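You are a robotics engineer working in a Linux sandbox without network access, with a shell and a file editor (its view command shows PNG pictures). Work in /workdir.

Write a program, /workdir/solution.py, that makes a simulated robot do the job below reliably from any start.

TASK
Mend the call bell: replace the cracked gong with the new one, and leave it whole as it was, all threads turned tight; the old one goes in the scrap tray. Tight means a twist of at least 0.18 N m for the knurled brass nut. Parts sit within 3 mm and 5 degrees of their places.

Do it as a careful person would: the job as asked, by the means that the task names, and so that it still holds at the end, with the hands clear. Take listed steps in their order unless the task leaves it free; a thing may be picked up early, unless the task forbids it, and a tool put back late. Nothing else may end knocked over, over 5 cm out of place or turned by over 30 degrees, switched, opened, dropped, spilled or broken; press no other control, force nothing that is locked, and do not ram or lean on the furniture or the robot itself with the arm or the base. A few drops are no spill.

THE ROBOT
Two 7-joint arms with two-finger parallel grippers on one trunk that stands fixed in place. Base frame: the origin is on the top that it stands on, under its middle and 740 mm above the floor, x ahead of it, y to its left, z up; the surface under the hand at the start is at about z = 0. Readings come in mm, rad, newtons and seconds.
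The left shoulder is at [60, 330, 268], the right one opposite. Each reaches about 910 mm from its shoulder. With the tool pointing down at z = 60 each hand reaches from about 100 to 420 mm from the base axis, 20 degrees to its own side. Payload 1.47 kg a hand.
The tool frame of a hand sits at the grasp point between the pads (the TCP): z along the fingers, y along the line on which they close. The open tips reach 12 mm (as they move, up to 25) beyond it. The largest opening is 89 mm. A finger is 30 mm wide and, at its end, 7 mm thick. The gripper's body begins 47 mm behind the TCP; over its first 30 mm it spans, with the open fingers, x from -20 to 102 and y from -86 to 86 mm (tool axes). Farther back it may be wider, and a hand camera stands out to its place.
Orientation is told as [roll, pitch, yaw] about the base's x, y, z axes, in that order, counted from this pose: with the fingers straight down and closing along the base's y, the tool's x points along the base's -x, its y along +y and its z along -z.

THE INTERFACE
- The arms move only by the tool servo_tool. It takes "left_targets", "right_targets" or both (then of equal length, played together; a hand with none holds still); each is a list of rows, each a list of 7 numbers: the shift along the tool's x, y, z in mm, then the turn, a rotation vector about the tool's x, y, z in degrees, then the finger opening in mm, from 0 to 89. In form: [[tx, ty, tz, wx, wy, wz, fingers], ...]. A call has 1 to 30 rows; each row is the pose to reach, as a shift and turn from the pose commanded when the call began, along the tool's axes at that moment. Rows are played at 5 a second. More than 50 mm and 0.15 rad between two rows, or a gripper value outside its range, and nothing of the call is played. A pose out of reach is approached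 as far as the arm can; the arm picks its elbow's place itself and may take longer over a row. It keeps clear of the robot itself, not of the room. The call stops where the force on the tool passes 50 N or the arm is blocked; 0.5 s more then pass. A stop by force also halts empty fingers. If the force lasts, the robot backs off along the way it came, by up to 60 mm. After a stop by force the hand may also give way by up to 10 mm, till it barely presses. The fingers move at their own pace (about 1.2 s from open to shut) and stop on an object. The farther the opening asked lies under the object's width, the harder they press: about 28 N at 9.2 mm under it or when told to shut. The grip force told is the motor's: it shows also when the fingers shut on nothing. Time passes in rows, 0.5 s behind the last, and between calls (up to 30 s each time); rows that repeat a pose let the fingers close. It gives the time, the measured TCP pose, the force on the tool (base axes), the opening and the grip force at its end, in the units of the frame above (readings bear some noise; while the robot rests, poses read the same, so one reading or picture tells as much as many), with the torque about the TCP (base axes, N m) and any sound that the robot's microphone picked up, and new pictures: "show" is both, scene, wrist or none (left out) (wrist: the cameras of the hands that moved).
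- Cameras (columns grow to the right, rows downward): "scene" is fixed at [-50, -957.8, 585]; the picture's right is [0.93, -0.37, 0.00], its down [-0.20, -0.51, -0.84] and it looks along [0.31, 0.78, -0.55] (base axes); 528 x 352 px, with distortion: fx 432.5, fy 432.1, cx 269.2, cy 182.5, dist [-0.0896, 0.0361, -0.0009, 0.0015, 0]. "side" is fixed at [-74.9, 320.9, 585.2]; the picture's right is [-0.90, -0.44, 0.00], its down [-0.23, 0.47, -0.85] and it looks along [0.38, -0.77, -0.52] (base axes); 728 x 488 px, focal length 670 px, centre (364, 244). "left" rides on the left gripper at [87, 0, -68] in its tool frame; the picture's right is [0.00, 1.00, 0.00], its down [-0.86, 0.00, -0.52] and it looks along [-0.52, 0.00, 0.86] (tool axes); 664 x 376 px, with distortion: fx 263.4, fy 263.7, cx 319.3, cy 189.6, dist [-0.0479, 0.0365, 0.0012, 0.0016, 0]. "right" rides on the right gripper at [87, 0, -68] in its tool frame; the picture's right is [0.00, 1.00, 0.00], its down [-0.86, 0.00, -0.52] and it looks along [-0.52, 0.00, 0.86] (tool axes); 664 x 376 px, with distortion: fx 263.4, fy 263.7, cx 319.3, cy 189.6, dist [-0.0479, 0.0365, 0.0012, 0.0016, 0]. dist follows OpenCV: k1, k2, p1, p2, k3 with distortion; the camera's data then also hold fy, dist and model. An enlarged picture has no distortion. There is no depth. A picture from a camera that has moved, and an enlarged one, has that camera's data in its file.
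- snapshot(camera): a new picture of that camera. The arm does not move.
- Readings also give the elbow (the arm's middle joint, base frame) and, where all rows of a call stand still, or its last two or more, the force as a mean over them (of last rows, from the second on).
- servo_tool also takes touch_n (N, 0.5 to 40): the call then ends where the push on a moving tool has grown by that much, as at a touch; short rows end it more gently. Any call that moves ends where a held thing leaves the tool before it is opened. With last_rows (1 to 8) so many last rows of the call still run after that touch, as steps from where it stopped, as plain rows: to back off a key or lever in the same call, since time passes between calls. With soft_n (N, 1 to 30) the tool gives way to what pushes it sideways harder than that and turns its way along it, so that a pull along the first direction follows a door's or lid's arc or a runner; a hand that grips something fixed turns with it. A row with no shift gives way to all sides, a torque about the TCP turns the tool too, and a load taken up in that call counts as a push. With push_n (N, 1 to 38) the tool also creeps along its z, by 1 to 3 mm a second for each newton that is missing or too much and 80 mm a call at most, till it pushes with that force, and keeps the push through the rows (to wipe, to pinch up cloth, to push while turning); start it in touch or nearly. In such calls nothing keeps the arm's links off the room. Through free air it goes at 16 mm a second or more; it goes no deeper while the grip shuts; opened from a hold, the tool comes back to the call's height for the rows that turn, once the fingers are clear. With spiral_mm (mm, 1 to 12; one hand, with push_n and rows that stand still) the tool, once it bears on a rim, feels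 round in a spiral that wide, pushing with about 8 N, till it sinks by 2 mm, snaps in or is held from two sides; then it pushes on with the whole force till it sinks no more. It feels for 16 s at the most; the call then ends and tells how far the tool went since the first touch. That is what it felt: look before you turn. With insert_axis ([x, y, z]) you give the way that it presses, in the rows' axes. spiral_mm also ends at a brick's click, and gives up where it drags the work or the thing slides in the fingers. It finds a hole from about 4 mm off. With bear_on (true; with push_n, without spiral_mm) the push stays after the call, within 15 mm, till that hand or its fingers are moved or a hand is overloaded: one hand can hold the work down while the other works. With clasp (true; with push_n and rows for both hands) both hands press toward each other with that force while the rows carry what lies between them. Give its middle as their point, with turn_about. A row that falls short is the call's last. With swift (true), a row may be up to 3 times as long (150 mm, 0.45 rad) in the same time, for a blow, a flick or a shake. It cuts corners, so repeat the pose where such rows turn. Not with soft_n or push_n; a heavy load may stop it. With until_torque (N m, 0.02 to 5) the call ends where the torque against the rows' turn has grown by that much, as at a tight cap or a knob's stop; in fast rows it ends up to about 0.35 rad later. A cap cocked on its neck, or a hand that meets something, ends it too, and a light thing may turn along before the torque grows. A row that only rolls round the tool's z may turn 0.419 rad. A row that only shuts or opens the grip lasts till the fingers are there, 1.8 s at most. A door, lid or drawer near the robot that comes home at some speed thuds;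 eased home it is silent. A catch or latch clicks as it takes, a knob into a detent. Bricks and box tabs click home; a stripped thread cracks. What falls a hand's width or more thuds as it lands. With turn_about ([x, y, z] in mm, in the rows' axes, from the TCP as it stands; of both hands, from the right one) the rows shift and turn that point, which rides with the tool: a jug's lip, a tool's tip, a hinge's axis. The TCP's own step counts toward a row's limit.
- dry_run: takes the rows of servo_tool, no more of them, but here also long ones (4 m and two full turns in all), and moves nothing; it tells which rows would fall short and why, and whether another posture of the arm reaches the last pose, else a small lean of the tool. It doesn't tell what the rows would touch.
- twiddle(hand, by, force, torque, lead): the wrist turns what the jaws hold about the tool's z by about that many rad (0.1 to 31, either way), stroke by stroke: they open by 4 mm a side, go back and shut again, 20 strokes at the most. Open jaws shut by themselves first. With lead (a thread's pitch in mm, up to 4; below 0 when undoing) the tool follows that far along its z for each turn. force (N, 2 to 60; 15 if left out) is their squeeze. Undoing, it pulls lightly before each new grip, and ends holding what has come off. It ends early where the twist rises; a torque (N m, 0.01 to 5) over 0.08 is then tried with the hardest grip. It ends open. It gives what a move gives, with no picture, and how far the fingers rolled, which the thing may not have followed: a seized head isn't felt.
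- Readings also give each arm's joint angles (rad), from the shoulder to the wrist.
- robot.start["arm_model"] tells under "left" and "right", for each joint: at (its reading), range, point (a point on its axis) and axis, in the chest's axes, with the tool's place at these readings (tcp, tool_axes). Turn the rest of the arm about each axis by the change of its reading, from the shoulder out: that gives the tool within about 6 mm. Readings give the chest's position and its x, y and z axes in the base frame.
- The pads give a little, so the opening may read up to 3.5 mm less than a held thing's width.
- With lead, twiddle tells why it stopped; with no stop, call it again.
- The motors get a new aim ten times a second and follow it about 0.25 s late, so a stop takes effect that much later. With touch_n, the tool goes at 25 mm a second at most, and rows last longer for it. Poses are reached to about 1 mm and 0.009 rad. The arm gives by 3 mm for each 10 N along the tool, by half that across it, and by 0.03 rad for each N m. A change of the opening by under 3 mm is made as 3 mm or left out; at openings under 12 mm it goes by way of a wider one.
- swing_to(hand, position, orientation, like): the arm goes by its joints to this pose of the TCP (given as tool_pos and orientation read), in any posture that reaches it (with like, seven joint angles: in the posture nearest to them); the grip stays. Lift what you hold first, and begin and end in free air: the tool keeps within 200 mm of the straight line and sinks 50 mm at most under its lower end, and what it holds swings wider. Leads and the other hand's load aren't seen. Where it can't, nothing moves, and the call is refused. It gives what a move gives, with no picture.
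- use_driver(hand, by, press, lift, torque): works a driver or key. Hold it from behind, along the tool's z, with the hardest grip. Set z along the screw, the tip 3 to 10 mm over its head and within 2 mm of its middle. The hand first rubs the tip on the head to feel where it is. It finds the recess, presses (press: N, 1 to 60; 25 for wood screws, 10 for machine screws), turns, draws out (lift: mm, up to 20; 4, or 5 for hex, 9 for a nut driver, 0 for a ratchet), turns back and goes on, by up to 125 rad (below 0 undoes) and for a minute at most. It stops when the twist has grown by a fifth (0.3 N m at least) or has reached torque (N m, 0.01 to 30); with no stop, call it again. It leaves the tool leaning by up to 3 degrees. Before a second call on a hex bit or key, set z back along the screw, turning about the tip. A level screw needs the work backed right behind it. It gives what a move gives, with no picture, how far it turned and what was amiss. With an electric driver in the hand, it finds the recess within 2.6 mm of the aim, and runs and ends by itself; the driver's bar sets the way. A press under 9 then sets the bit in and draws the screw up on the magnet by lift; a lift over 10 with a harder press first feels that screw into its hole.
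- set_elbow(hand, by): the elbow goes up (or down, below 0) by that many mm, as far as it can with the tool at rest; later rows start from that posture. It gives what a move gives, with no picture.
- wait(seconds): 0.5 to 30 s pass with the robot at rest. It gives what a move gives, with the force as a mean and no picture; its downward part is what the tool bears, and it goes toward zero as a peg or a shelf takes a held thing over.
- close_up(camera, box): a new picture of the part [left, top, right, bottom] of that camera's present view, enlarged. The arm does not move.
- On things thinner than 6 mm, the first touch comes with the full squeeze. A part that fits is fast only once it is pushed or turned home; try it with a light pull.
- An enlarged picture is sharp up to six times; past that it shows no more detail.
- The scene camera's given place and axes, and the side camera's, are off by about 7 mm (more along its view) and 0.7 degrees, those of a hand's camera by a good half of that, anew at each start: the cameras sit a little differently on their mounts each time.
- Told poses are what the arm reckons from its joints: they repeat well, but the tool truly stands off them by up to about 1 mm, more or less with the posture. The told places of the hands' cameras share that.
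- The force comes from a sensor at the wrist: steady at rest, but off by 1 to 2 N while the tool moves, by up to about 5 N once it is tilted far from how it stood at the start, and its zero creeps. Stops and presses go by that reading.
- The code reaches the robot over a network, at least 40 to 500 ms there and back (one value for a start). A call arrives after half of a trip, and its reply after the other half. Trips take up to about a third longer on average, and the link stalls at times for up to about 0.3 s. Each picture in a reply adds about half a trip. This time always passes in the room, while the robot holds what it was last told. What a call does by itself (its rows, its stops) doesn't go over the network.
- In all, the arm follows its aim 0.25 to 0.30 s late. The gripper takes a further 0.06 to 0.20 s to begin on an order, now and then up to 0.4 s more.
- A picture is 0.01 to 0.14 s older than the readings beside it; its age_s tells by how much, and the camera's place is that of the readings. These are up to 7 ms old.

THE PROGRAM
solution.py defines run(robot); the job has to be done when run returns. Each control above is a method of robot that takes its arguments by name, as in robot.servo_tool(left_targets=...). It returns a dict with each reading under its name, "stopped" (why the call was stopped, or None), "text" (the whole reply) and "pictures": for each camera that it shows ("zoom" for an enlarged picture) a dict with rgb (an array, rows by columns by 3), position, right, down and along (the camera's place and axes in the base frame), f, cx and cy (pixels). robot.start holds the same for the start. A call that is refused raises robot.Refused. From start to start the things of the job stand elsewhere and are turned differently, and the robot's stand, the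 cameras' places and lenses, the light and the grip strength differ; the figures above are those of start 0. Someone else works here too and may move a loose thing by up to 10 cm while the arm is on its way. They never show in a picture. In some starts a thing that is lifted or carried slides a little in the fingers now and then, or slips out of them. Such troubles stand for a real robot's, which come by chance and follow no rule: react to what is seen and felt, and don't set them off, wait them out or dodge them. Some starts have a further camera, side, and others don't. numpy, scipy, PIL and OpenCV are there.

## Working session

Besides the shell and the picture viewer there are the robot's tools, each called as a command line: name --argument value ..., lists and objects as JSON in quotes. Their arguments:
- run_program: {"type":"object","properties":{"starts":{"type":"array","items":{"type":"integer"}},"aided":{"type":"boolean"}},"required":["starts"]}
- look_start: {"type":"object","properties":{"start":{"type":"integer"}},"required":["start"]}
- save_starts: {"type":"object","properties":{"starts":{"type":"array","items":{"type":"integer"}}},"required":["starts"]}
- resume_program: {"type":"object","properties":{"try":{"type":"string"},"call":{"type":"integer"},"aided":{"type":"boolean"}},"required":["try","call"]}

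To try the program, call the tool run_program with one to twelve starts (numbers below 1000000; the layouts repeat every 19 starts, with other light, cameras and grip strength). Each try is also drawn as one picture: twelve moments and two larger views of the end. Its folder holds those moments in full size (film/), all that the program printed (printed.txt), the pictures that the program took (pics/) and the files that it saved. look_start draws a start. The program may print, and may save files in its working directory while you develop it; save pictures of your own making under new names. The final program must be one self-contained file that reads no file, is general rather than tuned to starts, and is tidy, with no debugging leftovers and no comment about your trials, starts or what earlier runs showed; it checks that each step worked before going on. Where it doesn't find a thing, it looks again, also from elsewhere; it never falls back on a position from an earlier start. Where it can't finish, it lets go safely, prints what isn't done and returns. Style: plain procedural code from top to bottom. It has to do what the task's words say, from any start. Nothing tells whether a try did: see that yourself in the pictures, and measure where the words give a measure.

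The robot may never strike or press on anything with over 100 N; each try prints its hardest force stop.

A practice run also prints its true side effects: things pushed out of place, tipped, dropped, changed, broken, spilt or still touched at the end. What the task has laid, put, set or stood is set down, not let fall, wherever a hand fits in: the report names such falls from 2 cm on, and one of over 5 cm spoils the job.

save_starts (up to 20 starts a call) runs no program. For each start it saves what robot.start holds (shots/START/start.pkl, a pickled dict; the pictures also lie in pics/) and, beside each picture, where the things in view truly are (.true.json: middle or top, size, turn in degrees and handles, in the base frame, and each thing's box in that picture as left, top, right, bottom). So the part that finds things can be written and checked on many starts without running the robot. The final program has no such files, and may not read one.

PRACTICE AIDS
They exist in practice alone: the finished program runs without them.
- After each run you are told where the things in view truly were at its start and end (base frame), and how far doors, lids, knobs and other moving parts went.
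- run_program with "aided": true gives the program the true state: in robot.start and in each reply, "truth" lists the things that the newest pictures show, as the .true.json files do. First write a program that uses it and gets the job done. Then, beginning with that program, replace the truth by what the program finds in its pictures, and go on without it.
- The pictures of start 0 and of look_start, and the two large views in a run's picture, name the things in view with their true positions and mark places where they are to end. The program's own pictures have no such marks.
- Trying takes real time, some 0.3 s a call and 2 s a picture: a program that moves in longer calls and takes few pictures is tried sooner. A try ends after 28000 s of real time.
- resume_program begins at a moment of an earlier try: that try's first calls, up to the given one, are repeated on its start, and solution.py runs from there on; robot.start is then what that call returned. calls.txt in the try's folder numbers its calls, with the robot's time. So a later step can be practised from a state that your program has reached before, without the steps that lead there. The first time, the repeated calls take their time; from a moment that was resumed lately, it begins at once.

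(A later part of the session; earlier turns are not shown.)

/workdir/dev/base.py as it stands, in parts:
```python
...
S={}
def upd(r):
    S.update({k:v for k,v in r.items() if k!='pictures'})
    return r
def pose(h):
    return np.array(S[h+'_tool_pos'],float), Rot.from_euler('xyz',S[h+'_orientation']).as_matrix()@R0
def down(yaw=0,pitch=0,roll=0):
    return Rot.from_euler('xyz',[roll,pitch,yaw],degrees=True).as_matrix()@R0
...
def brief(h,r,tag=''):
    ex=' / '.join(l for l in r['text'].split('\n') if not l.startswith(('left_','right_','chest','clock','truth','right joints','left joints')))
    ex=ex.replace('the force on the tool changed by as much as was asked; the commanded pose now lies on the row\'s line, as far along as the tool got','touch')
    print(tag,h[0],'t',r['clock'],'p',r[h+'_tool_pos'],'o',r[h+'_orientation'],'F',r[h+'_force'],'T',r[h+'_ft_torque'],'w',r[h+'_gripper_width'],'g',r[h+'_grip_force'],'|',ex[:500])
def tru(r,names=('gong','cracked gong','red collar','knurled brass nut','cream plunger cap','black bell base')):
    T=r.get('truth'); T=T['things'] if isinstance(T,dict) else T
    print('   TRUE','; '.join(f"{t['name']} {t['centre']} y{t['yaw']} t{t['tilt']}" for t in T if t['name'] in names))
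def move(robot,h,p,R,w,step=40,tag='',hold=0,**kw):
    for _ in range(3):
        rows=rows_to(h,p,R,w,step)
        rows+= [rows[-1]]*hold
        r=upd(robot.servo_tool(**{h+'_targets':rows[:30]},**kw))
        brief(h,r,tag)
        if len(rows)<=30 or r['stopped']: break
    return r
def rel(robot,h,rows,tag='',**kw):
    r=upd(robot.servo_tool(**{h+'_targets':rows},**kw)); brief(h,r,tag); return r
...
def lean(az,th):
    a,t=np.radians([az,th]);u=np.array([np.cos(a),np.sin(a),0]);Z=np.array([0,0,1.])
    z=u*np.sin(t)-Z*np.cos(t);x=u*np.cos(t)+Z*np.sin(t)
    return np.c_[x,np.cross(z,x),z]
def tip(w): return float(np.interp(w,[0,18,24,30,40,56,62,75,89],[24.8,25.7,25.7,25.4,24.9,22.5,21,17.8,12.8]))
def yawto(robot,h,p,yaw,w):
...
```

resume_program --try "runs/015_start1" --call 222 --aided true

```text
start 1: the program ran to its end; ended at 756 s after 39 calls; force stops 0; side effects: cb base is still touched; cb nut is still touched; picture: runs/016_start1/film.png
truly, at the start (base frame, mm): gong middle [264.0, -218.0, 13.0], turned -156.0 degrees; red collar middle [270.0, -430.0, 51.0], turned -90.0 degrees; knurled brass nut middle [270.0, -430.0, 61.0], turned -90.0 degrees; cream plunger cap middle [270.0, -430.0, 77.0], turned -90.0 degrees; cracked gong middle [270.0, -430.0, 34.0], turned -90.0 degrees; scrap top [298.0, -643.0, 4.0], turned -105.0 degrees; brown cover frame middle [300.0, -55.0, 5.0], turned -3.0 degrees; green fuse carrier middle [390.0, 100.0, 11.0], turned -91.0 degrees; red lens middle [310.0, 75.0, 6.0], turned -90.0 degrees; scrap tray middle [298.0, -643.0, 15.0], turned -105.0 degrees; brown fan knob middle [195.0, 75.0, 7.0], turned -92.0 degrees; switch board leaflet middle [569.0, 300.0, 133.0],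 turned -90.0 degrees
truly, at the end (base frame, mm): gong middle [269.0, -430.0, 34.0], turned -153.0 degrees; red collar middle [270.0, -430.0, 51.0], turned -87.0 degrees; knurled brass nut middle [269.0, -430.0, 61.0], turned 106.0 degrees; cream plunger cap middle [269.0, -430.0, 78.0], turned -88.0 degrees; cracked gong middle [297.0, -643.0, 17.0], turned -108.0 degrees; scrap top [298.0, -643.0, 4.0], turned -105.0 degrees; black bell base middle [269.0, -430.0, 40.0], turned -88.0 degrees; scrap tray middle [298.0, -643.0, 15.0], turned -105.0 degrees; call bell leaflet middle [560.0, -521.0, 133.0], turned -90.0 degrees; brown cover frame middle [300.0, -55.0, 5.0], turned -3.0 degrees
0.0, -430.4, 99.5] o [-0.005, 0.002, 1.662] F [-1.8, 0.5, 4.0] T [-0.02, 0.05, 0.02] w 17.9 g 27.9 | 
PUSH r t 728.0 p [270.0, -430.5, 99.5] o [-0.003, 0.002, 1.662] F [-3.7, 1.6, 8.1] T [0.02, 0.12, 0.01] w 17.9 g 27.7 | 
   TRUE knurled brass nut [270.0, -430.0, 61.0] y93.0 t0; cream plunger cap [270.0, -430.0, 78.0] y-88.0 t0; black bell base [270.0, -430.0, 40.0] y-89.0 t0
 r t 730.5 p [269.8, -430.4, 102.6] o [-0.005, 0.002, 1.662] F [-0.4, 0.5, 0.3] T [-0.05, 0.01, 0.01] w 17.9 g 28.3 | 
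 r t 732.1 p [269.9, -430.4, 102.5] o [0.002, -0.002, 1.662] F [0.1, 0.4, 0.4] T [-0.06, 0.04, 0.01] w 37.5 g 0.1 | 
 r t 733.9 p [269.6, -429.2, 83.5] o [-0.005, 0.002, 1.531] F [0.1, 0.4, 0.0] T [-0.07, 0.01, 0.0] w 37.5 g 0.1 | 
GRIP r t 735.7 p [269.6, -429.2, 83.6] o [-0.007, 0.002, 1.532] F [0.5, 0.3, 0.2] T [-0.05, -0.01, 0.02] w 25.3 g 28.0 | 
TURN r t 737.2 p [269.6, -429.3, 83.6] o [-0.007, 0.002, 1.557] F [0.7, -0.1, 0.3] T [-0.02, 0.08, -0.01] w 25.3 g 28.1 | 
TURN r t 738.9 p [269.6, -429.4, 83.6] o [-0.007, 0.002, 1.581] F [0.5, -0.4, 0.0] T [-0.02, 0.05, -0.03] w 25.3 g 28.4 | 
TURN r t 740.5 p [269.6, -429.5, 83.6] o [-0.005, 0.002, 1.607] F [0.1, -0.2, 0.1] T [-0.05, 0.03, -0.06] w 24.8 g 28.2 | 
TURN r t 742.0 p [269.5, -429.6, 83.6] o [-0.005, 0.002, 1.632] F [0.2, 0.2, 0.3] T [-0.08, 0.04, -0.09] w 24.8 g 28.4 | 
   TRUE knurled brass nut [269.0, -430.0, 61.0] y94.0 t0
TURN r t 744.1 p [269.5, -429.6, 83.6] o [-0.005, 0.002, 1.658] F [-0.1, 0.3, 0.0] T [-0.06, 0.02, -0.08] w 24.8 g 28.0 | 
TURN r t 745.7 p [269.5, -429.6, 83.6] o [-0.005, 0.002, 1.684] F [-0.1, 0.5, -0.1] T [-0.07, 0.02, -0.05] w 24.8 g 28.0 | 
TURN r t 747.2 p [269.5, -429.6, 83.6] o [-0.005, 0.002, 1.709] F [-0.2, 0.6, 0.2] T [-0.09, 0.01, -0.05] w 24.8 g 28.1 | 
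TURN r t 748.9 p [269.5, -429.6, 83.6] o [-0.005, 0.002, 1.737] F [-0.2, 0.4, -0.1] T [-0.06, 0.0, -0.04] w 24.8 g 27.3 | 
   TRUE knurled brass nut [269.0, -430.0, 61.0] y100.0 t0
TURN r t 750.9 p [269.5, -429.6, 83.7] o [-0.005, 0.002, 1.763] F [0.1, 0.5, -0.1] T [-0.07, 0.04, -0.03] w 24.8 g 27.6 | 
TURN r t 752.5 p [269.4, -429.6, 83.7] o [-0.005, 0.002, 1.787] F [-0.1, 0.4, 0.3] T [-0.06, 0.02, -0.03] w 24.8 g 28.0 | 
TURN r t 754.1 p [269.4, -429.6, 83.7] o [-0.005, 0.002, 1.815] F [0.2, 0.6, 0.3] T [-0.08, 0.05, -0.03] w 24.8 g 28.5 | 
TURN r t 755.6 p [269.4, -429.6, 83.7] o [-0.005, 0.002, 1.845] F [0.3, 0.6, 0.1] T [-0.07, 0.06, -0.03] w 24.8 g 28.0 | 
   TRUE knurled brass nut [269.0, -430.0, 61.0] y106.0 t0
```

```bash
cd /workdir; d=$(ls -d runs/* | tail -1); echo $d; head -22 $d/printed.txt | tail -18 | sed 's/ o \[[^,]*,[^,]*,/ yaw/' | cut -c1-190
```

```text
runs/016_start1
AT r t 710.5 p [369.8, -470.2, 28.6] yaw 1.661] F [0.0, 0.3, -0.2] T [-0.04, 0.0, 0.01] w 37.5 g 0.2 | 
GRIP r t 712.3 p [369.7, -470.0, 28.1] yaw 1.661] F [0.2, 0.3, 0.0] T [-0.05, 0.04, 0.0] w 17.9 g 28.0 | 
 r t 713.9 p [369.5, -470.0, 120.7] yaw 1.653] F [0.2, 0.1, -0.2] T [-0.02, 0.04, 0.0] w 17.9 g 27.5 | 
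 r t 715.5 p [269.0, -430.5, 116.9] yaw 1.66] F [0.3, 0.2, 0.0] T [-0.01, 0.06, 0.01] w 17.9 g 28.2 | 
OVER r t 716.7 p [269.8, -429.5, 112.7] yaw 1.662] F [0.2, 0.2, 0.0] T [-0.03, 0.03, 0.0] w 17.9 g 27.9 | 
INS r t 719.3 p [269.8, -429.8, 106.0] yaw 1.662] F [-0.1, 0.1, 0.2] T [-0.07, 0.01, 0.0] w 17.9 g 28.1 | stopped in row 9 (right hand): touch
   TRUE knurled brass nut [270.0, -430.0, 61.0] y93.0 t0; cream plunger cap [270.0, -430.0, 85.0] y-88.0 t0; black bell base [270.0, -430.0, 40.0] y-89.0 t0
PUSH r t 720.8 p [269.7, -429.9, 103.6] yaw 1.662] F [0.0, 0.0, -0.3] T [-0.04, 0.07, 0.0] w 17.9 g 28.2 | 
PUSH r t 722.2 p [269.8, -430.1, 102.9] yaw 1.662] F [0.2, 0.3, 0.0] T [-0.07, 0.05, 0.01] w 17.9 g 28.1 | 
PUSH r t 723.6 p [269.9, -429.8, 101.5] yaw 1.662] F [0.2, 0.0, 0.2] T [0.0, 0.03, 0.01] w 17.9 g 28.3 | 
PUSH r t 725.1 p [269.9, -430.2, 100.0] yaw 1.662] F [0.0, 0.1, 0.2] T [-0.01, 0.02, 0.01] w 17.9 g 28.7 | 
PUSH r t 726.6 p [270.0, -430.4, 99.5] yaw 1.662] F [-1.8, 0.5, 4.0] T [-0.02, 0.05, 0.02] w 17.9 g 27.9 | 
PUSH r t 728.0 p [270.0, -430.5, 99.5] yaw 1.662] F [-3.7, 1.6, 8.1] T [0.02, 0.12, 0.01] w 17.9 g 27.7 | 
   TRUE knurled brass nut [270.0, -430.0, 61.0] y93.0 t0; cream plunger cap [270.0, -430.0, 78.0] y-88.0 t0; black bell base [270.0, -430.0, 40.0] y-89.0 t0
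 r t 730.5 p [269.8, -430.4, 102.6] yaw 1.662] F [-0.4, 0.5, 0.3] T [-0.05, 0.01, 0.01] w 17.9 g 28.3 | 
 r t 732.1 p [269.9, -430.4, 102.5] yaw 1.662] F [0.1, 0.4, 0.4] T [-0.06, 0.04, 0.01] w 37.5 g 0.1 | 
 r t 733.9 p [269.6, -429.2, 83.5] yaw 1.531] F [0.1, 0.4, 0.0] T [-0.07, 0.01, 0.0] w 37.5 g 0.1 | 
GRIP r t 735.7 p [269.6, -429.2, 83.6] yaw 1.532] F [0.5, 0.3, 0.2] T [-0.05, -0.01, 0.02] w 25.3 g 28.0 | 
```

```bash
cd /workdir
sed -n 236,246p runs/016_start1/calls.txt | tr '\n' ';'
cat > dev/e15.py <<'E'
def run(robot):
    upd(robot.start)
    h,o='right','left';Z=np.array([0,0,1.])
    N=('knurled brass nut','black bell base')
    B=np.array([269,-431,0.])
    move(robot,h,B+Z*125,down(95),38);move(robot,h,B+[0,-40,160],down(95),38)
    az=-85;u=np.array([np.cos(np.radians(az)),np.sin(np.radians(az)),0])
    R=lean(az,68);W=66
    def tcp(c): return c+15*R[:,0]-tip(W)*R[:,2]
    move(robot,o,tcp(B-u*70+[0,0,35]),R,W)
    r=move(robot,o,tcp(B-u*10+[0,0,22]),R,W,step=15,hold=2)
    move(robot,o,tcp(B-u*10+[0,0,0]),R,W,step=1,touch_n=3)
    try:
        rel(robot,o,[[0,0,0,0,0,0,W]]*10,push_n=18,bear_on=True,insert_axis=list(R.T@[0,0,-1.]),tag='BEAR')
    except robot.Refused as e:
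        print('refused',e)
        for k in range(5):
            F=np.array(S[o+'_force'])
            d=R.T@[F[0]*0.3,F[1]*0.15,np.clip((F[2]-18)*0.6,-5,5)]
            r=rel(robot,o,[[*d,0,0,0,W]]*3,tag='HOLD')
    move(robot,h,B+Z*125,down(89),38)
    move(robot,h,B+Z*83,down(89),38,step=5,touch_n=5,hold=1)
    r=rel(robot,h,[[0,0,0,0,0,0,0]]*2,tag='GRIP');brief(o,r)
    tru(robot.snapshot(camera='scene'),N)
    for sg,n in ((-1,12),(1,18),(-1,16)):
      for k in range(n):
        r=upd(robot.servo_tool(right_targets=[[0,0,0,0,0,sg*1.0,0]]*4))
        print(round(np.degrees(r['right_orientation'][2]),1),r['right_ft_torque'][2],r['right_gripper_width'],end=' | ')
        if k%3==2: tru(robot.snapshot(camera='scene'),N)
E
cat dev/base.py dev/e15.py > solution.py
```

```text
236 723.6 s servo_tool;237 725.1 s servo_tool;238 726.6 s servo_tool;239 728.0 s servo_tool;240 728.4 s snapshot;241 728.8 s snapshot;242 729.2 s close_up;243 730.5 s servo_tool;244 732.1 s servo_tool;245 733.9 s servo_tool;246 735.7 s servo_tool;
```

resume_program --try "runs/008_start1" --call 51 --aided true

```text
start 1: the program ran to its end; ended at 175 s after 71 calls; force stops 0; side effects: cb base is still touched; cb nut is still touched; picture: runs/017_start1/film.png
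truly, at the start (base frame, mm): gong middle [264.0, -218.0, 13.0], turned -156.0 degrees; red collar middle [270.0, -430.0, 51.0], turned -90.0 degrees; knurled brass nut middle [270.0, -430.0, 61.0], turned -90.0 degrees; cream plunger cap middle [270.0, -430.0, 77.0], turned -90.0 degrees; cracked gong middle [270.0, -430.0, 34.0], turned -90.0 degrees; scrap top [298.0, -643.0, 4.0], turned -105.0 degrees; brown cover frame middle [300.0, -55.0, 5.0], turned -3.0 degrees; green fuse carrier middle [390.0, 100.0, 11.0], turned -91.0 degrees; red lens middle [310.0, 75.0, 6.0], turned -90.0 degrees; scrap tray middle [298.0, -643.0, 15.0], turned -105.0 degrees; brown fan knob middle [195.0, 75.0, 7.0], turned -92.0 degrees; switch board leaflet middle [569.0, 300.0, 133.0], turned -90.0 degrees
truly, at the end (base frame, mm): gong middle [264.0, -218.0, 13.0], turned -156.0 degrees; red collar middle [270.0, -432.0, 51.0], turned -91.0 degrees; knurled brass nut middle [270.0, -432.0, 61.0], turned -84.0 degrees; cream plunger cap middle [369.0, -470.0, 7.0], turned -88.0 degrees; cracked gong middle [269.0, -432.0, 34.0], turned -91.0 degrees; scrap top [298.0, -643.0, 4.0], turned -105.0 degrees; black bell base middle [270.0, -432.0, 39.0], turned -91.0 degrees; scrap tray middle [298.0, -643.0, 15.0], turned -105.0 degrees; call bell leaflet middle [560.0, -521.0, 133.0], turned -90.0 degrees; brown cover frame middle [300.0, -55.0, 5.0], turned -3.0 degrees
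ss nut [270.0, -432.0, 61.0] y-91.0 t0; black bell base [270.0, -432.0, 39.0] y-91.0 t0
89.4 -0.19 24.8 | 90.6 -0.28 24.8 | 91.3 -0.18 24.8 |    TRUE knurled brass nut [270.0, -432.0, 61.0] y-90.0 t0; black bell base [270.0, -432.0, 39.0] y-91.0 t0
92.6 -0.15 24.8 | 93.4 -0.12 24.8 | 94.8 -0.09 24.8 |    TRUE knurled brass nut [270.0, -432.0, 61.0] y-87.0 t0; black bell base [270.0, -432.0, 39.0] y-91.0 t0
95.6 -0.13 24.8 | 96.5 -0.1 24.8 | 97.9 -0.05 24.8 |    TRUE knurled brass nut [270.0, -432.0, 61.0] y-83.0 t0; black bell base [270.0, -432.0, 39.0] y-91.0 t0
98.8 -0.07 24.8 | 99.7 -0.07 24.8 | 100.6 -0.06 24.8 |    TRUE knurled brass nut [270.0, -432.0, 61.0] y-81.0 t0; black bell base [270.0, -432.0, 39.0] y-91.0 t0
99.9 0.06 24.8 | 98.9 0.1 24.8 | 98.1 0.08 24.8 |    TRUE knurled brass nut [270.0, -432.0, 61.0] y-83.0 t0; black bell base [270.0, -432.0, 39.0] y-91.0 t0
97.2 0.14 24.8 | 96.1 0.14 24.8 | 95.3 0.12 24.8 |    TRUE knurled brass nut [270.0, -432.0, 61.0] y-85.0 t0; black bell base [270.0, -432.0, 39.0] y-91.0 t0
93.9 0.15 24.8 | 93.2 0.16 24.8 | 92.2 0.14 24.8 |    TRUE knurled brass nut [270.0, -432.0, 61.0] y-87.0 t0; black bell base [270.0, -432.0, 39.0] y-91.0 t0
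91.5 0.21 24.8 | 90.2 0.21 24.8 | 89.4 0.23 24.8 |    TRUE knurled brass nut [270.0, -432.0, 61.0] y-89.0 t0; black bell base [270.0, -432.0, 39.0] y-91.0 t0
88.5 0.25 24.8 | 87.4 0.29 24.8 | 86.3 0.26 24.8 |    TRUE knurled brass nut [270.0, -432.0, 61.0] y-91.0 t0; black bell base [270.0, -432.0, 39.0] y-91.0 t0
85.6 0.22 25.3 | 84.5 0.29 25.3 | 83.5 0.29 25.3 |    TRUE knurled brass nut [270.0, -432.0, 61.0] y-93.0 t0; black bell base [270.0, -432.0, 39.0] y-91.0 t0
83.9 0.06 25.3 | 84.6 -0.06 24.8 | 85.5 -0.11 24.8 |    TRUE knurled brass nut [270.0, -432.0, 61.0] y-93.0 t0; black bell base [270.0, -432.0, 39.0] y-91.0 t0
86.5 -0.17 24.8 | 87.3 -0.13 24.8 | 88.5 -0.17 24.8 |    TRUE knurled brass nut [270.0, -432.0, 61.0] y-93.0 t0; black bell base [270.0, -432.0, 39.0] y-91.0 t0
89.2 -0.25 24.8 | 90.3 -0.33 24.8 | 91.5 -0.27 24.8 |    TRUE knurled brass nut [270.0, -432.0, 61.0] y-91.0 t0; black bell base [270.0, -432.0, 39.0] y-91.0 t0
92.4 -0.08 24.8 | 93.5 -0.07 24.8 | 94.5 -0.1 24.8 |    TRUE knurled brass nut [270.0, -432.0, 61.0] y-88.0 t0; black bell base [270.0, -432.0, 39.0] y-91.0 t0
95.7 -0.14 24.8 | 96.4 -0.16 24.8 | 97.7 -0.13 24.8 |    TRUE knurled brass nut [270.0, -432.0, 61.0] y-85.0 t0; black bell base [270.0, -432.0, 39.0] y-91.0 t0
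98.6 -0.07 24.8 |
```

```bash
cd /workdir; d=$(ls -d runs/* | tail -1); echo $d; head -18 $d/printed.txt | tail -14 | cut -c1-250 | head -9
```

```text
runs/017_start1
 l t 83.5 p [267.3, -408.6, 36.2] o [-0.009, 1.189, 1.651] F [-0.4, 0.2, 0.1] T [-0.09, 0.01, 0.08] w 66.5 g 0.6 | stopped in row 11 (left hand): touch
BEAR l t 86.9 p [266.9, -411.4, 36.7] o [-0.004, 1.215, 1.651] F [-2.4, 9.3, 20.2] T [-0.21, 0.2, -0.07] w 58.0 g 5.2 | 
 r t 89.1 p [268.5, -430.9, 124.6] o [0.002, 0.0, 1.557] F [0.2, 0.1, -0.1] T [-0.03, 0.03, 0.0] w 39.6 g 0.0 | 
 r t 92.0 p [269.8, -431.4, 83.4] o [0.002, 0.0, 1.548] F [0.4, 0.1, 0.4] T [-0.03, 0.05, 0.0] w 39.6 g 0.1 | 
GRIP r t 93.8 p [269.7, -431.4, 83.7] o [0.002, 0.0, 1.548] F [-1.8, 0.4, 1.5] T [-0.11, -0.12, -0.05] w 24.8 g 27.8 | 
 l t 93.8 p [270.6, -412.9, 36.0] o [0.014, 1.215, 1.663] F [1.0, 3.1, 17.6] T [-0.32, 0.3, -0.04] w 64.9 g 5.9 | 
   TRUE knurled brass nut [270.0, -432.0, 61.0] y-91.0 t0; black bell base [270.0, -432.0, 39.0] y-91.0 t0
89.4 -0.19 24.8 | 90.6 -0.28 24.8 | 91.3 -0.18 24.8 |    TRUE knurled brass nut [270.0, -432.0, 61.0] y-90.0 t0; black bell base [270.0, -432.0, 39.0] y-91.0 t0
92.6 -0.15 24.8 | 93.4 -0.12 24.8 | 94.8 -0.09 24.8 |    TRUE knurled brass nut [270.0, -432.0, 61.0] y-87.0 t0; black bell base [270.0, -432.0, 39.0] y-91.0 t0
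```

```bash
cd /workdir
cat > dev/e16.py <<'E'
def run(robot):
    upd(robot.start)
    h,o='right','left';Z=np.array([0,0,1.])
    N=('knurled brass nut','red collar','gong','black bell base')
    def tr():
        T=robot.snapshot(camera='scene')['truth'];T=T['things'] if isinstance(T,dict) else T
        T={t['name']:t for t in T};print(' ',[int(T[n]['yaw']) for n in N])
    upd(robot.wait(seconds=0.5))
    B=np.array([269.7,-429.9,0])
    move(robot,h,B+Z*83,down(96),37.5,hold=1)
    r=rel(robot,h,[[0,0,0,0,0,0,0]]*2,tag='GRIP')
    for sg,n in ((1,12),(-1,16),(1,24),(-1,16)):
      for k in range(n):
        r=upd(robot.servo_tool(right_targets=[[0,0,0,0,0,sg*1.0,0]]*5))
        print(round(np.degrees(r['right_orientation'][2]),1),r['right_ft_torque'][2],r['right_gripper_width'],end=' | ')
        if k%4==3: tr()
E
cat dev/base.py dev/e16.py > solution.py
```

```text
(no output)
```

resume_program --try "runs/014_start1" --call 194 --aided true

```text
start 1: the program ran to its end; ended at 790 s after 88 calls; force stops 0; side effects: cb base is still touched; cb gong is still touched; cb nut is still touched; picture: runs/018_start1/film.png
truly, at the start (base frame, mm): gong middle [264.0, -218.0, 13.0], turned -156.0 degrees; red collar middle [270.0, -430.0, 51.0], turned -90.0 degrees; knurled brass nut middle [270.0, -430.0, 61.0], turned -90.0 degrees; cream plunger cap middle [270.0, -430.0, 77.0], turned -90.0 degrees; cracked gong middle [270.0, -430.0, 34.0], turned -90.0 degrees; scrap top [298.0, -643.0, 4.0], turned -105.0 degrees; brown cover frame middle [300.0, -55.0, 5.0], turned -3.0 degrees; green fuse carrier middle [390.0, 100.0, 11.0], turned -91.0 degrees; red lens middle [310.0, 75.0, 6.0], turned -90.0 degrees; scrap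 tray middle [298.0, -643.0, 15.0], turned -105.0 degrees; brown fan knob middle [195.0, 75.0, 7.0], turned -92.0 degrees; switch board leaflet middle [569.0, 300.0, 133.0], turned -90.0 degrees
truly, at the end (base frame, mm): gong middle [269.0, -430.0, 34.0], turned -154.0 degrees; red collar middle [270.0, -430.0, 51.0], turned -90.0 degrees; knurled brass nut middle [270.0, -430.0, 61.0], turned 93.0 degrees; cream plunger cap middle [369.0, -470.0, 7.0], turned -88.0 degrees; cracked gong middle [297.0, -643.0, 17.0], turned -108.0 degrees; scrap top [298.0, -643.0, 4.0], turned -105.0 degrees; black bell base middle [270.0, -430.0, 39.0], turned -89.0 degrees; scrap tray middle [298.0, -643.0, 15.0], turned -105.0 degrees; call bell leaflet middle [560.0, -521.0, 133.0], turned -90.0 degrees; brown cover frame middle [300.0, -55.0, 5.0], turned -3.0 degrees
 r t 657.3 p [270.0, -429.9, 83.2] o [0.002, -0.004, 1.674] F [0.1, 0.4, 0.0] T [-0.06, 0.01, 0.01] w 37.5 g 0.0 | 
GRIP r t 659.1 p [269.6, -429.8, 83.2] o [0.004, -0.004, 1.674] F [-1.1, 0.2, 0.2] T [-0.03, 0.05, 0.02] w 24.8 g 27.5 | 
95.2 0.15 24.8 | 94.3 0.12 24.8 | 93.1 0.24 24.8 | 92.4 0.17 24.8 |   [95, -88, -154, -89]
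91.1 0.3 25.3 | 90.4 0.23 25.3 | 89.3 0.28 25.3 | 88.4 0.31 25.3 |   [93, -89, -154, -89]
87.2 0.26 25.3 | 86.4 0.26 25.3 | 85.2 0.21 25.5 | 84.3 0.17 25.5 |   [92, -90, -154, -89]
84.7 0.05 25.5 | 85.8 0.04 25.5 | 86.8 -0.06 25.3 | 88.0 0.05 25.3 |   [92, -90, -154, -89]
88.8 0.01 25.3 | 89.9 -0.05 24.8 | 90.9 -0.07 24.8 | 91.9 -0.05 24.8 |   [93, -89, -154, -89]
92.5 -0.17 24.8 | 93.6 -0.14 24.8 | 94.3 -0.2 24.8 | 95.5 -0.25 24.8 |   [94, -89, -154, -89]
96.4 -0.24 24.8 | 97.6 -0.23 24.8 | 98.4 -0.17 24.8 | 99.6 -0.2 24.8 |   [97, -88, -154, -89]
99.0 0.11 24.8 | 98.2 0.12 24.8 | 97.2 0.19 24.8 | 96.2 0.18 24.8 |   [97, -88, -154, -89]
95.3 0.09 24.8 | 94.4 0.23 24.8 | 93.2 0.18 24.8 | 92.3 0.28 25.3 |   [95, -89, -154, -89]
91.4 0.27 25.3 | 90.2 0.26 25.3 | 89.6 0.26 25.3 | 88.4 0.2 25.3 |   [94, -90, -154, -89]
87.2 0.21 25.3 | 86.5 0.18 25.5 | 85.3 0.26 25.5 | 84.2 0.26 25.5 |   [93, -90, -154, -89]
83.4 0.15 25.5 | 82.1 0.24 25.5 | 81.4 0.15 25.5 | 80.3 0.17 25.5 |   [92, -91, -154, -89]
79.4 0.2 26.0 | 78.1 0.17 26.0 | 77.3 0.14 26.0 | 76.3 0.2 26.0 |   [92, -91, -154, -89]
76.6 0.0 26.0 | 77.5 -0.12 26.0 | 78.9 -0.02 26.0 | 79.8 -0.07 25.5 |   [92, -91, -154, -89]
81.0 -0.09 25.5 | 81.7 0.01 25.5 | 82.7 -0.02 25.5 | 83.8 -0.06 25.5 |   [92, -91, -154, -89]
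84.9 -0.02 25.5 | 86.0 -0.05 25.3 | 86.7 -0.05 25.3 | 88.1 0.02 25.3 |   [92, -91, -154, -89]
88.8 0.12 25.3 | 89.9 0.05 24.8 | 90.8 -0.08 24.8 | 91.8 -0.13 24.8 |   [93, -90, -154, -89]
```

```bash
cd /workdir
cat > dev/e17.py <<'E'
def run(robot):
    upd(robot.start)
    h,o='right','left';Z=np.array([0,0,1.])
    N=('knurled brass nut','red collar','gong','black bell base')
    def tr():
        T=robot.snapshot(camera='scene')['truth'];T=T['things'] if isinstance(T,dict) else T
        T={t['name']:t for t in T};print(' ',[int(T[n]['yaw']) for n in N if n in T]);return T
    def cyc(seq):
      for sg,n in seq:
       for k in range(n):
        r=upd(robot.servo_tool(right_targets=[[0,0,0,0,0,sg*1.0,0]]*5))
        print(round(np.degrees(r['right_orientation'][2]),1),r['right_ft_torque'][2],r['right_gripper_width'],end=' | ')
        if k%4==3: tr()
    upd(robot.wait(seconds=0.5))
    B=np.array([269.3,-429.7,0])
    yawto(robot,h,B+Z*83,95,38)
    move(robot,h,B+Z*83,down(95),38,hold=1)
    r=rel(robot,h,[[0,0,0,0,0,0,0]]*2,tag='GRIP')
    print('NOHOLD');cyc(((1,8),(-1,12),(1,4)))
    rel(robot,h,[[0,0,0,0,0,0,38]]*2)
    az=-85;u=np.array([np.cos(np.radians(az)),np.sin(np.radians(az)),0])
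    R=lean(az,68);W=66
    def tcp(c): return c+15*R[:,0]-tip(W)*R[:,2]
    move(robot,o,tcp(B-u*180+[0,0,70]),R,W)
    move(robot,o,tcp(B-u*70+[0,0,35]),R,W)
    r=move(robot,o,tcp(B-u*20+[0,0,22]),R,W,step=15,hold=2)
    move(robot,o,tcp(B-u*20+[0,0,0]),R,W,step=1,touch_n=3)
    for k in range(5):
        F=np.array(S[o+'_force'])
        d=R.T@[F[0]*0.3,F[1]*0.15,np.clip((F[2]-12)*0.6,-5,5)]
        r=rel(robot,o,[[*d,0,0,0,S[o+'_gripper_width']]]*3,tag='HOLD')
    T=tr()
    move(robot,h,B+Z*83,down(T[N[0]]['yaw']),38,hold=1)
    r=rel(robot,h,[[0,0,0,0,0,0,0]]*2,tag='GRIP')
    print('HOLD');cyc(((1,20),))
    rel(robot,h,[[0,0,0,0,0,0,38]]*2)
    p,R=pose(o);move(robot,o,p+Z*25-u*10,R,70,step=6)
    T=tr()
    move(robot,h,B+Z*83,down(T[N[0]]['yaw']),38,hold=1)
    r=rel(robot,h,[[0,0,0,0,0,0,0]]*2,tag='GRIP')
    print('NOHOLD');cyc(((1,4),(-1,16)))
E
cat dev/base.py dev/e17.py > solution.py
```

```text
(no output)
```

resume_program --try "runs/014_start1" --call 175 --aided true

```text
start 1: the program ran to its end; ended at 783 s after 102 calls; force stops 0; side effects: cb nut is still touched; picture: runs/019_start1/film.png
truly, at the start (base frame, mm): gong middle [264.0, -218.0, 13.0], turned -156.0 degrees; red collar middle [270.0, -430.0, 51.0], turned -90.0 degrees; knurled brass nut middle [270.0, -430.0, 61.0], turned -90.0 degrees; cream plunger cap middle [270.0, -430.0, 77.0], turned -90.0 degrees; cracked gong middle [270.0, -430.0, 34.0], turned -90.0 degrees; scrap top [298.0, -643.0, 4.0], turned -105.0 degrees; brown cover frame middle [300.0, -55.0, 5.0], turned -3.0 degrees; green fuse carrier middle [390.0, 100.0, 11.0], turned -91.0 degrees; red lens middle [310.0, 75.0, 6.0], turned -90.0 degrees; scrap tray middle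 [298.0, -643.0, 15.0], turned -105.0 degrees; brown fan knob middle [195.0, 75.0, 7.0], turned -92.0 degrees; switch board leaflet middle [569.0, 300.0, 133.0], turned -90.0 degrees
truly, at the end (base frame, mm): gong middle [269.0, -430.0, 34.0], turned -154.0 degrees; red collar middle [269.0, -430.0, 51.0], turned -90.0 degrees; knurled brass nut middle [269.0, -430.0, 61.0], turned 91.0 degrees; cream plunger cap middle [369.0, -470.0, 7.0], turned -88.0 degrees; cracked gong middle [297.0, -643.0, 17.0], turned -108.0 degrees; scrap top [298.0, -643.0, 4.0], turned -105.0 degrees; black bell base middle [269.0, -430.0, 40.0], turned -87.0 degrees; scrap tray middle [298.0, -643.0, 15.0], turned -105.0 degrees; call bell leaflet middle [560.0, -521.0, 133.0], turned -90.0 degrees; brown cover frame middle [300.0, -55.0, 5.0], turned -3.0 degrees
676] F [0.3, 0.6, -0.3] T [-0.08, 0.05, 0.02] w 66.5 g 0.1 | 
 l t 689.3 p [266.5, -396.3, 33.9] o [0.012, 1.187, 1.672] F [0.6, 0.6, 0.5] T [-0.03, 0.02, 0.03] w 66.5 g 0.5 | stopped in row 13 (left hand): touch
HOLD l t 690.6 p [266.8, -397.0, 34.1] o [0.009, 1.191, 1.667] F [-0.4, 4.6, 6.8] T [-0.05, 0.16, -0.07] w 67.2 g 2.0 | 
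HOLD l t 692.0 p [266.8, -396.9, 33.9] o [0.007, 1.199, 1.665] F [0.2, 4.7, 9.5] T [-0.1, 0.23, -0.07] w 67.2 g 2.0 | 
HOLD l t 693.5 p [266.8, -397.0, 33.9] o [0.007, 1.199, 1.665] F [-0.3, 5.4, 10.9] T [-0.08, 0.21, -0.04] w 67.6 g 2.4 | 
HOLD l t 694.8 p [266.8, -397.0, 33.8] o [0.007, 1.203, 1.665] F [-0.5, 4.6, 11.7] T [-0.1, 0.22, -0.04] w 67.2 g 2.6 | 
HOLD l t 696.2 p [266.9, -396.7, 33.9] o [0.007, 1.205, 1.665] F [0.7, 1.5, 10.4] T [-0.18, 0.23, -0.05] w 66.7 g 1.5 | 
  [95, -90, -156, -91]
 r t 697.8 p [269.1, -429.6, 83.3] o [0.002, 0.002, 1.656] F [0.1, 0.4, 0.1] T [-0.06, 0.03, 0.0] w 38.0 g 0.1 | 
GRIP r t 699.4 p [269.1, -429.6, 83.3] o [0.002, 0.002, 1.656] F [0.0, 0.5, 0.1] T [-0.06, -0.01, 0.0] w 24.8 g 27.5 | 
HOLD
94.0 0.08 24.8 | 93.1 0.07 24.8 | 92.2 0.1 24.8 | 91.4 0.1 24.8 |   [92, -91, -157, -91]
90.3 0.12 24.8 | 89.4 0.12 24.8 | 88.3 0.15 24.8 | 87.5 0.14 24.8 |   [89, -93, -158, -92]
86.5 0.17 24.8 | 85.2 0.2 24.8 | 84.4 0.17 24.8 | 83.4 0.23 24.8 |   [86, -95, -159, -92]
82.6 0.2 24.8 | 81.4 0.21 25.3 | 80.7 0.19 25.3 | 79.5 0.24 25.3 |   [83, -97, -160, -92]
78.5 0.26 25.3 | 77.6 0.25 25.3 | 76.4 0.23 25.3 | 75.5 0.25 25.3 |   [81, -99, -161, -92]
 r t 739.3 p [269.2, -429.1, 83.4] o [-0.003, 0.004, 1.307] F [0.2, 0.1, -0.1] T [-0.01, 0.04, 0.0] w 38.4 g 0.0 | 
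 l t 741.1 p [265.8, -383.9, 49.3] o [-0.009, 1.188, 1.649] F [0.5, 0.4, -0.6] T [-0.11, 0.06, -0.01] w 69.9 g 0.0 | 
  [81, -99, -161, -92]
 r t 742.8 p [269.2, -430.3, 82.5] o [-0.002, -0.007, 1.417] F [0.3, 0.4, 0.1] T [-0.06, 0.05, 0.0] w 38.4 g 0.0 | 
GRIP r t 744.6 p [269.1, -430.3, 82.5] o [0.0, -0.005, 1.417] F [-0.5, 0.4, 0.4] T [-0.05, 0.08, 0.01] w 24.8 g 27.8 | 
NOHOLD
80.5 0.17 24.8 | 79.4 0.08 24.8 | 78.4 0.07 24.8 | 77.4 0.13 24.8 |   [79, -101, -163, -94]
77.9 -0.09 24.8 | 78.8 -0.11 24.8 | 79.9 -0.15 24.8 | 80.8 -0.12 24.8 |   [80, -99, -162, -94]
81.9 -0.15 24.8 | 82.8 -0.12 24.8 | 83.9 -0.13 24.8 | 84.8 -0.07 24.8 |   [83, -96, -159, -91]
85.9 -0.15 24.8 | 86.8 -0.13 24.8 | 87.9 -0.13 24.8 | 88.8 -0.1 24.8 |   [87, -93, -157, -90]
89.9 -0.13 24.8 | 90.8 -0.1 24.8 | 92.0 -0.11 24.8 | 92.9 -0.08 24.8 |   [91, -90, -154, -87]
```

```bash
cd /workdir; d=$(ls -d runs/* | tail -1); echo $d; head -22 $d/printed.txt | grep -v '^ [lr] t' | cut -c1-150
```

```text
runs/019_start1
GRIP r t 631.4 p [269.8, -430.0, 83.5] o [0.003, 0.0, 1.662] F [-0.9, 0.0, 0.3] T [-0.04, 0.04, 0.0] w 24.8 g 27.9 | 
NOHOLD
94.4 0.1 24.8 | 93.5 0.12 24.8 | 92.7 0.1 24.8 | 91.7 0.15 24.8 |   [92, -90, -155, -89]
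90.5 0.08 24.8 | 89.5 0.09 24.8 | 88.6 0.03 24.8 | 87.3 0.12 24.8 |   [89, -93, -158, -92]
88.1 -0.06 24.8 | 89.0 -0.08 24.8 | 89.9 -0.07 24.8 | 91.1 -0.1 24.8 |   [91, -92, -157, -91]
92.1 -0.06 24.8 | 93.0 -0.07 24.8 | 94.0 -0.05 24.8 | 94.9 -0.03 24.8 |   [95, -90, -156, -91]
96.2 -0.03 24.8 | 97.2 -0.03 24.8 | 98.1 -0.03 24.8 | 99.1 -0.03 24.8 |   [99, -89, -156, -91]
98.2 0.05 24.8 | 97.2 0.05 24.8 | 96.3 0.07 24.8 | 95.4 0.06 24.8 |   [95, -90, -156, -91]
HOLD l t 690.6 p [266.8, -397.0, 34.1] o [0.009, 1.191, 1.667] F [-0.4, 4.6, 6.8] T [-0.05, 0.16, -0.07] w 67.2 g 2.0 | 
HOLD l t 692.0 p [266.8, -396.9, 33.9] o [0.007, 1.199, 1.665] F [0.2, 4.7, 9.5] T [-0.1, 0.23, -0.07] w 67.2 g 2.0 | 
HOLD l t 693.5 p [266.8, -397.0, 33.9] o [0.007, 1.199, 1.665] F [-0.3, 5.4, 10.9] T [-0.08, 0.21, -0.04] w 67.6 g 2.4 | 
HOLD l t 694.8 p [266.8, -397.0, 33.8] o [0.007, 1.203, 1.665] F [-0.5, 4.6, 11.7] T [-0.1, 0.22, -0.04] w 67.2 g 2.6 | 
HOLD l t 696.2 p [266.9, -396.7, 33.9] o [0.007, 1.205, 1.665] F [0.7, 1.5, 10.4] T [-0.18, 0.23, -0.05] w 66.7 g 1.5 | 
  [95, -90, -156, -91]
```

```bash
cd /workdir
cat > dev/e18.py <<'E'
def run(robot):
    upd(robot.start)
    h,o='right','left';Z=np.array([0,0,1.])
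    N=('black bell base','cream plunger cap')
    B=np.array([269.7,-429.9,0]);Rw=down(95)
    for k in range(6):
        r=rel(robot,h,[[0,0,1.5,0,0,0,0]]*3,tag='PUSH')
    tru(robot.snapshot(camera='scene'),N)
    rel(robot,h,[[0,0,-7,0,0,0,0]]*3)
    for k in range(4):
        r=rel(robot,h,[[0,0,-1.5,0,0,0,0]]*3,tag='PULL')
    tru(robot.snapshot(camera='scene'),N)
E
cat dev/base.py dev/e18.py > solution.py
```

```text
(no output)
```

resume_program --try "runs/016_start1" --call 239 --aided true

```text
start 1: the program ran to its end; ended at 745 s after 13 calls; force stops 0; side effects: cb base is still touched; cb button is still touched; picture: runs/020_start1/film.png
truly, at the start (base frame, mm): gong middle [264.0, -218.0, 13.0], turned -156.0 degrees; red collar middle [270.0, -430.0, 51.0], turned -90.0 degrees; knurled brass nut middle [270.0, -430.0, 61.0], turned -90.0 degrees; cream plunger cap middle [270.0, -430.0, 77.0], turned -90.0 degrees; cracked gong middle [270.0, -430.0, 34.0], turned -90.0 degrees; scrap top [298.0, -643.0, 4.0], turned -105.0 degrees; brown cover frame middle [300.0, -55.0, 5.0], turned -3.0 degrees; green fuse carrier middle [390.0, 100.0, 11.0], turned -91.0 degrees; red lens middle [310.0, 75.0, 6.0], turned -90.0 degrees; scrap tray middle [298.0, -643.0, 15.0], turned -105.0 degrees; brown fan knob middle [195.0, 75.0, 7.0], turned -92.0 degrees; switch board leaflet middle [569.0, 300.0, 133.0], turned -90.0 degrees
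truly, at the end (base frame, mm): gong middle [270.0, -429.0, 35.0], turned -152.0 degrees; red collar middle [271.0, -429.0, 53.0], turned -88.0 degrees; knurled brass nut middle [270.0, -429.0, 62.0], turned 95.0 degrees; cream plunger cap middle [270.0, -429.0, 79.0], turned -85.0 degrees; cracked gong middle [297.0, -643.0, 17.0], turned -108.0 degrees; scrap top [298.0, -643.0, 4.0], turned -105.0 degrees; black bell base middle [270.0, -429.0, 41.0], turned -87.0 degrees; scrap tray middle [298.0, -643.0, 15.0], turned -105.0 degrees; call bell leaflet middle [560.0, -521.0, 133.0], turned -90.0 degrees; brown cover frame middle [300.0, -55.0, 5.0], turned -3.0 degrees
PUSH r t 729.5 p [270.0, -430.4, 99.1] o [-0.003, 0.002, 1.662] F [-5.0, 2.6, 10.8] T [0.04, 0.18, 0.0] w 17.9 g 27.9 | 
PUSH r t 730.9 p [270.1, -430.4, 99.0] o [-0.002, 0.002, 1.662] F [-6.3, 3.4, 13.5] T [0.03, 0.21, 0.01] w 17.9 g 28.0 | 
PUSH r t 732.3 p [269.9, -430.6, 98.3] o [0.0, -0.002, 1.66] F [-7.7, 3.9, 16.0] T [0.01, 0.17, -0.02] w 17.9 g 28.0 | heard: snap
PUSH r t 733.8 p [270.0, -430.7, 98.2] o [0.0, 0.0, 1.66] F [-9.0, 4.5, 18.7] T [0.01, 0.22, -0.02] w 17.9 g 28.0 | 
PUSH r t 735.2 p [269.8, -430.8, 97.7] o [0.002, -0.002, 1.66] F [-10.9, 4.8, 22.9] T [0.06, 0.29, -0.01] w 17.9 g 28.0 | 
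PUSH r t 736.6 p [270.2, -430.7, 96.0] o [0.004, 0.002, 1.66] F [-13.2, 1.6, 23.8] T [-0.05, 0.34, -0.01] w 17.7 g 28.3 | 
   TRUE cream plunger cap [270.0, -430.0, 77.0] y-85.0 t0; black bell base [270.0, -430.0, 40.0] y-89.0 t0
 r t 738.4 p [270.0, -430.6, 96.0] o [-0.002, 0.005, 1.66] F [-0.7, -3.5, 1.5] T [-0.16, 0.09, -0.01] w 17.7 g 28.4 | 
PULL r t 739.8 p [270.1, -430.6, 96.0] o [0.0, 0.004, 1.66] F [-1.6, -3.2, 0.1] T [-0.15, 0.08, 0.0] w 17.7 g 28.1 | 
PULL r t 741.2 p [270.1, -430.0, 96.2] o [-0.002, 0.001, 1.662] F [1.8, -1.2, -5.1] T [-0.18, 0.02, 0.02] w 17.7 g 27.6 | 
PULL r t 742.7 p [269.6, -429.7, 96.3] o [0.0, 0.0, 1.662] F [0.3, 0.4, -8.6] T [-0.14, 0.03, 0.02] w 17.7 g 27.9 | 
PULL r t 744.1 p [269.8, -429.8, 97.4] o [-0.002, 0.0, 1.662] F [0.3, 0.3, -11.1] T [-0.09, 0.02, 0.01] w 17.7 g 28.0 | 
   TRUE cream plunger cap [270.0, -429.0, 79.0] y-85.0 t0; black bell base [270.0, -429.0, 41.0] y-87.0 t0
```

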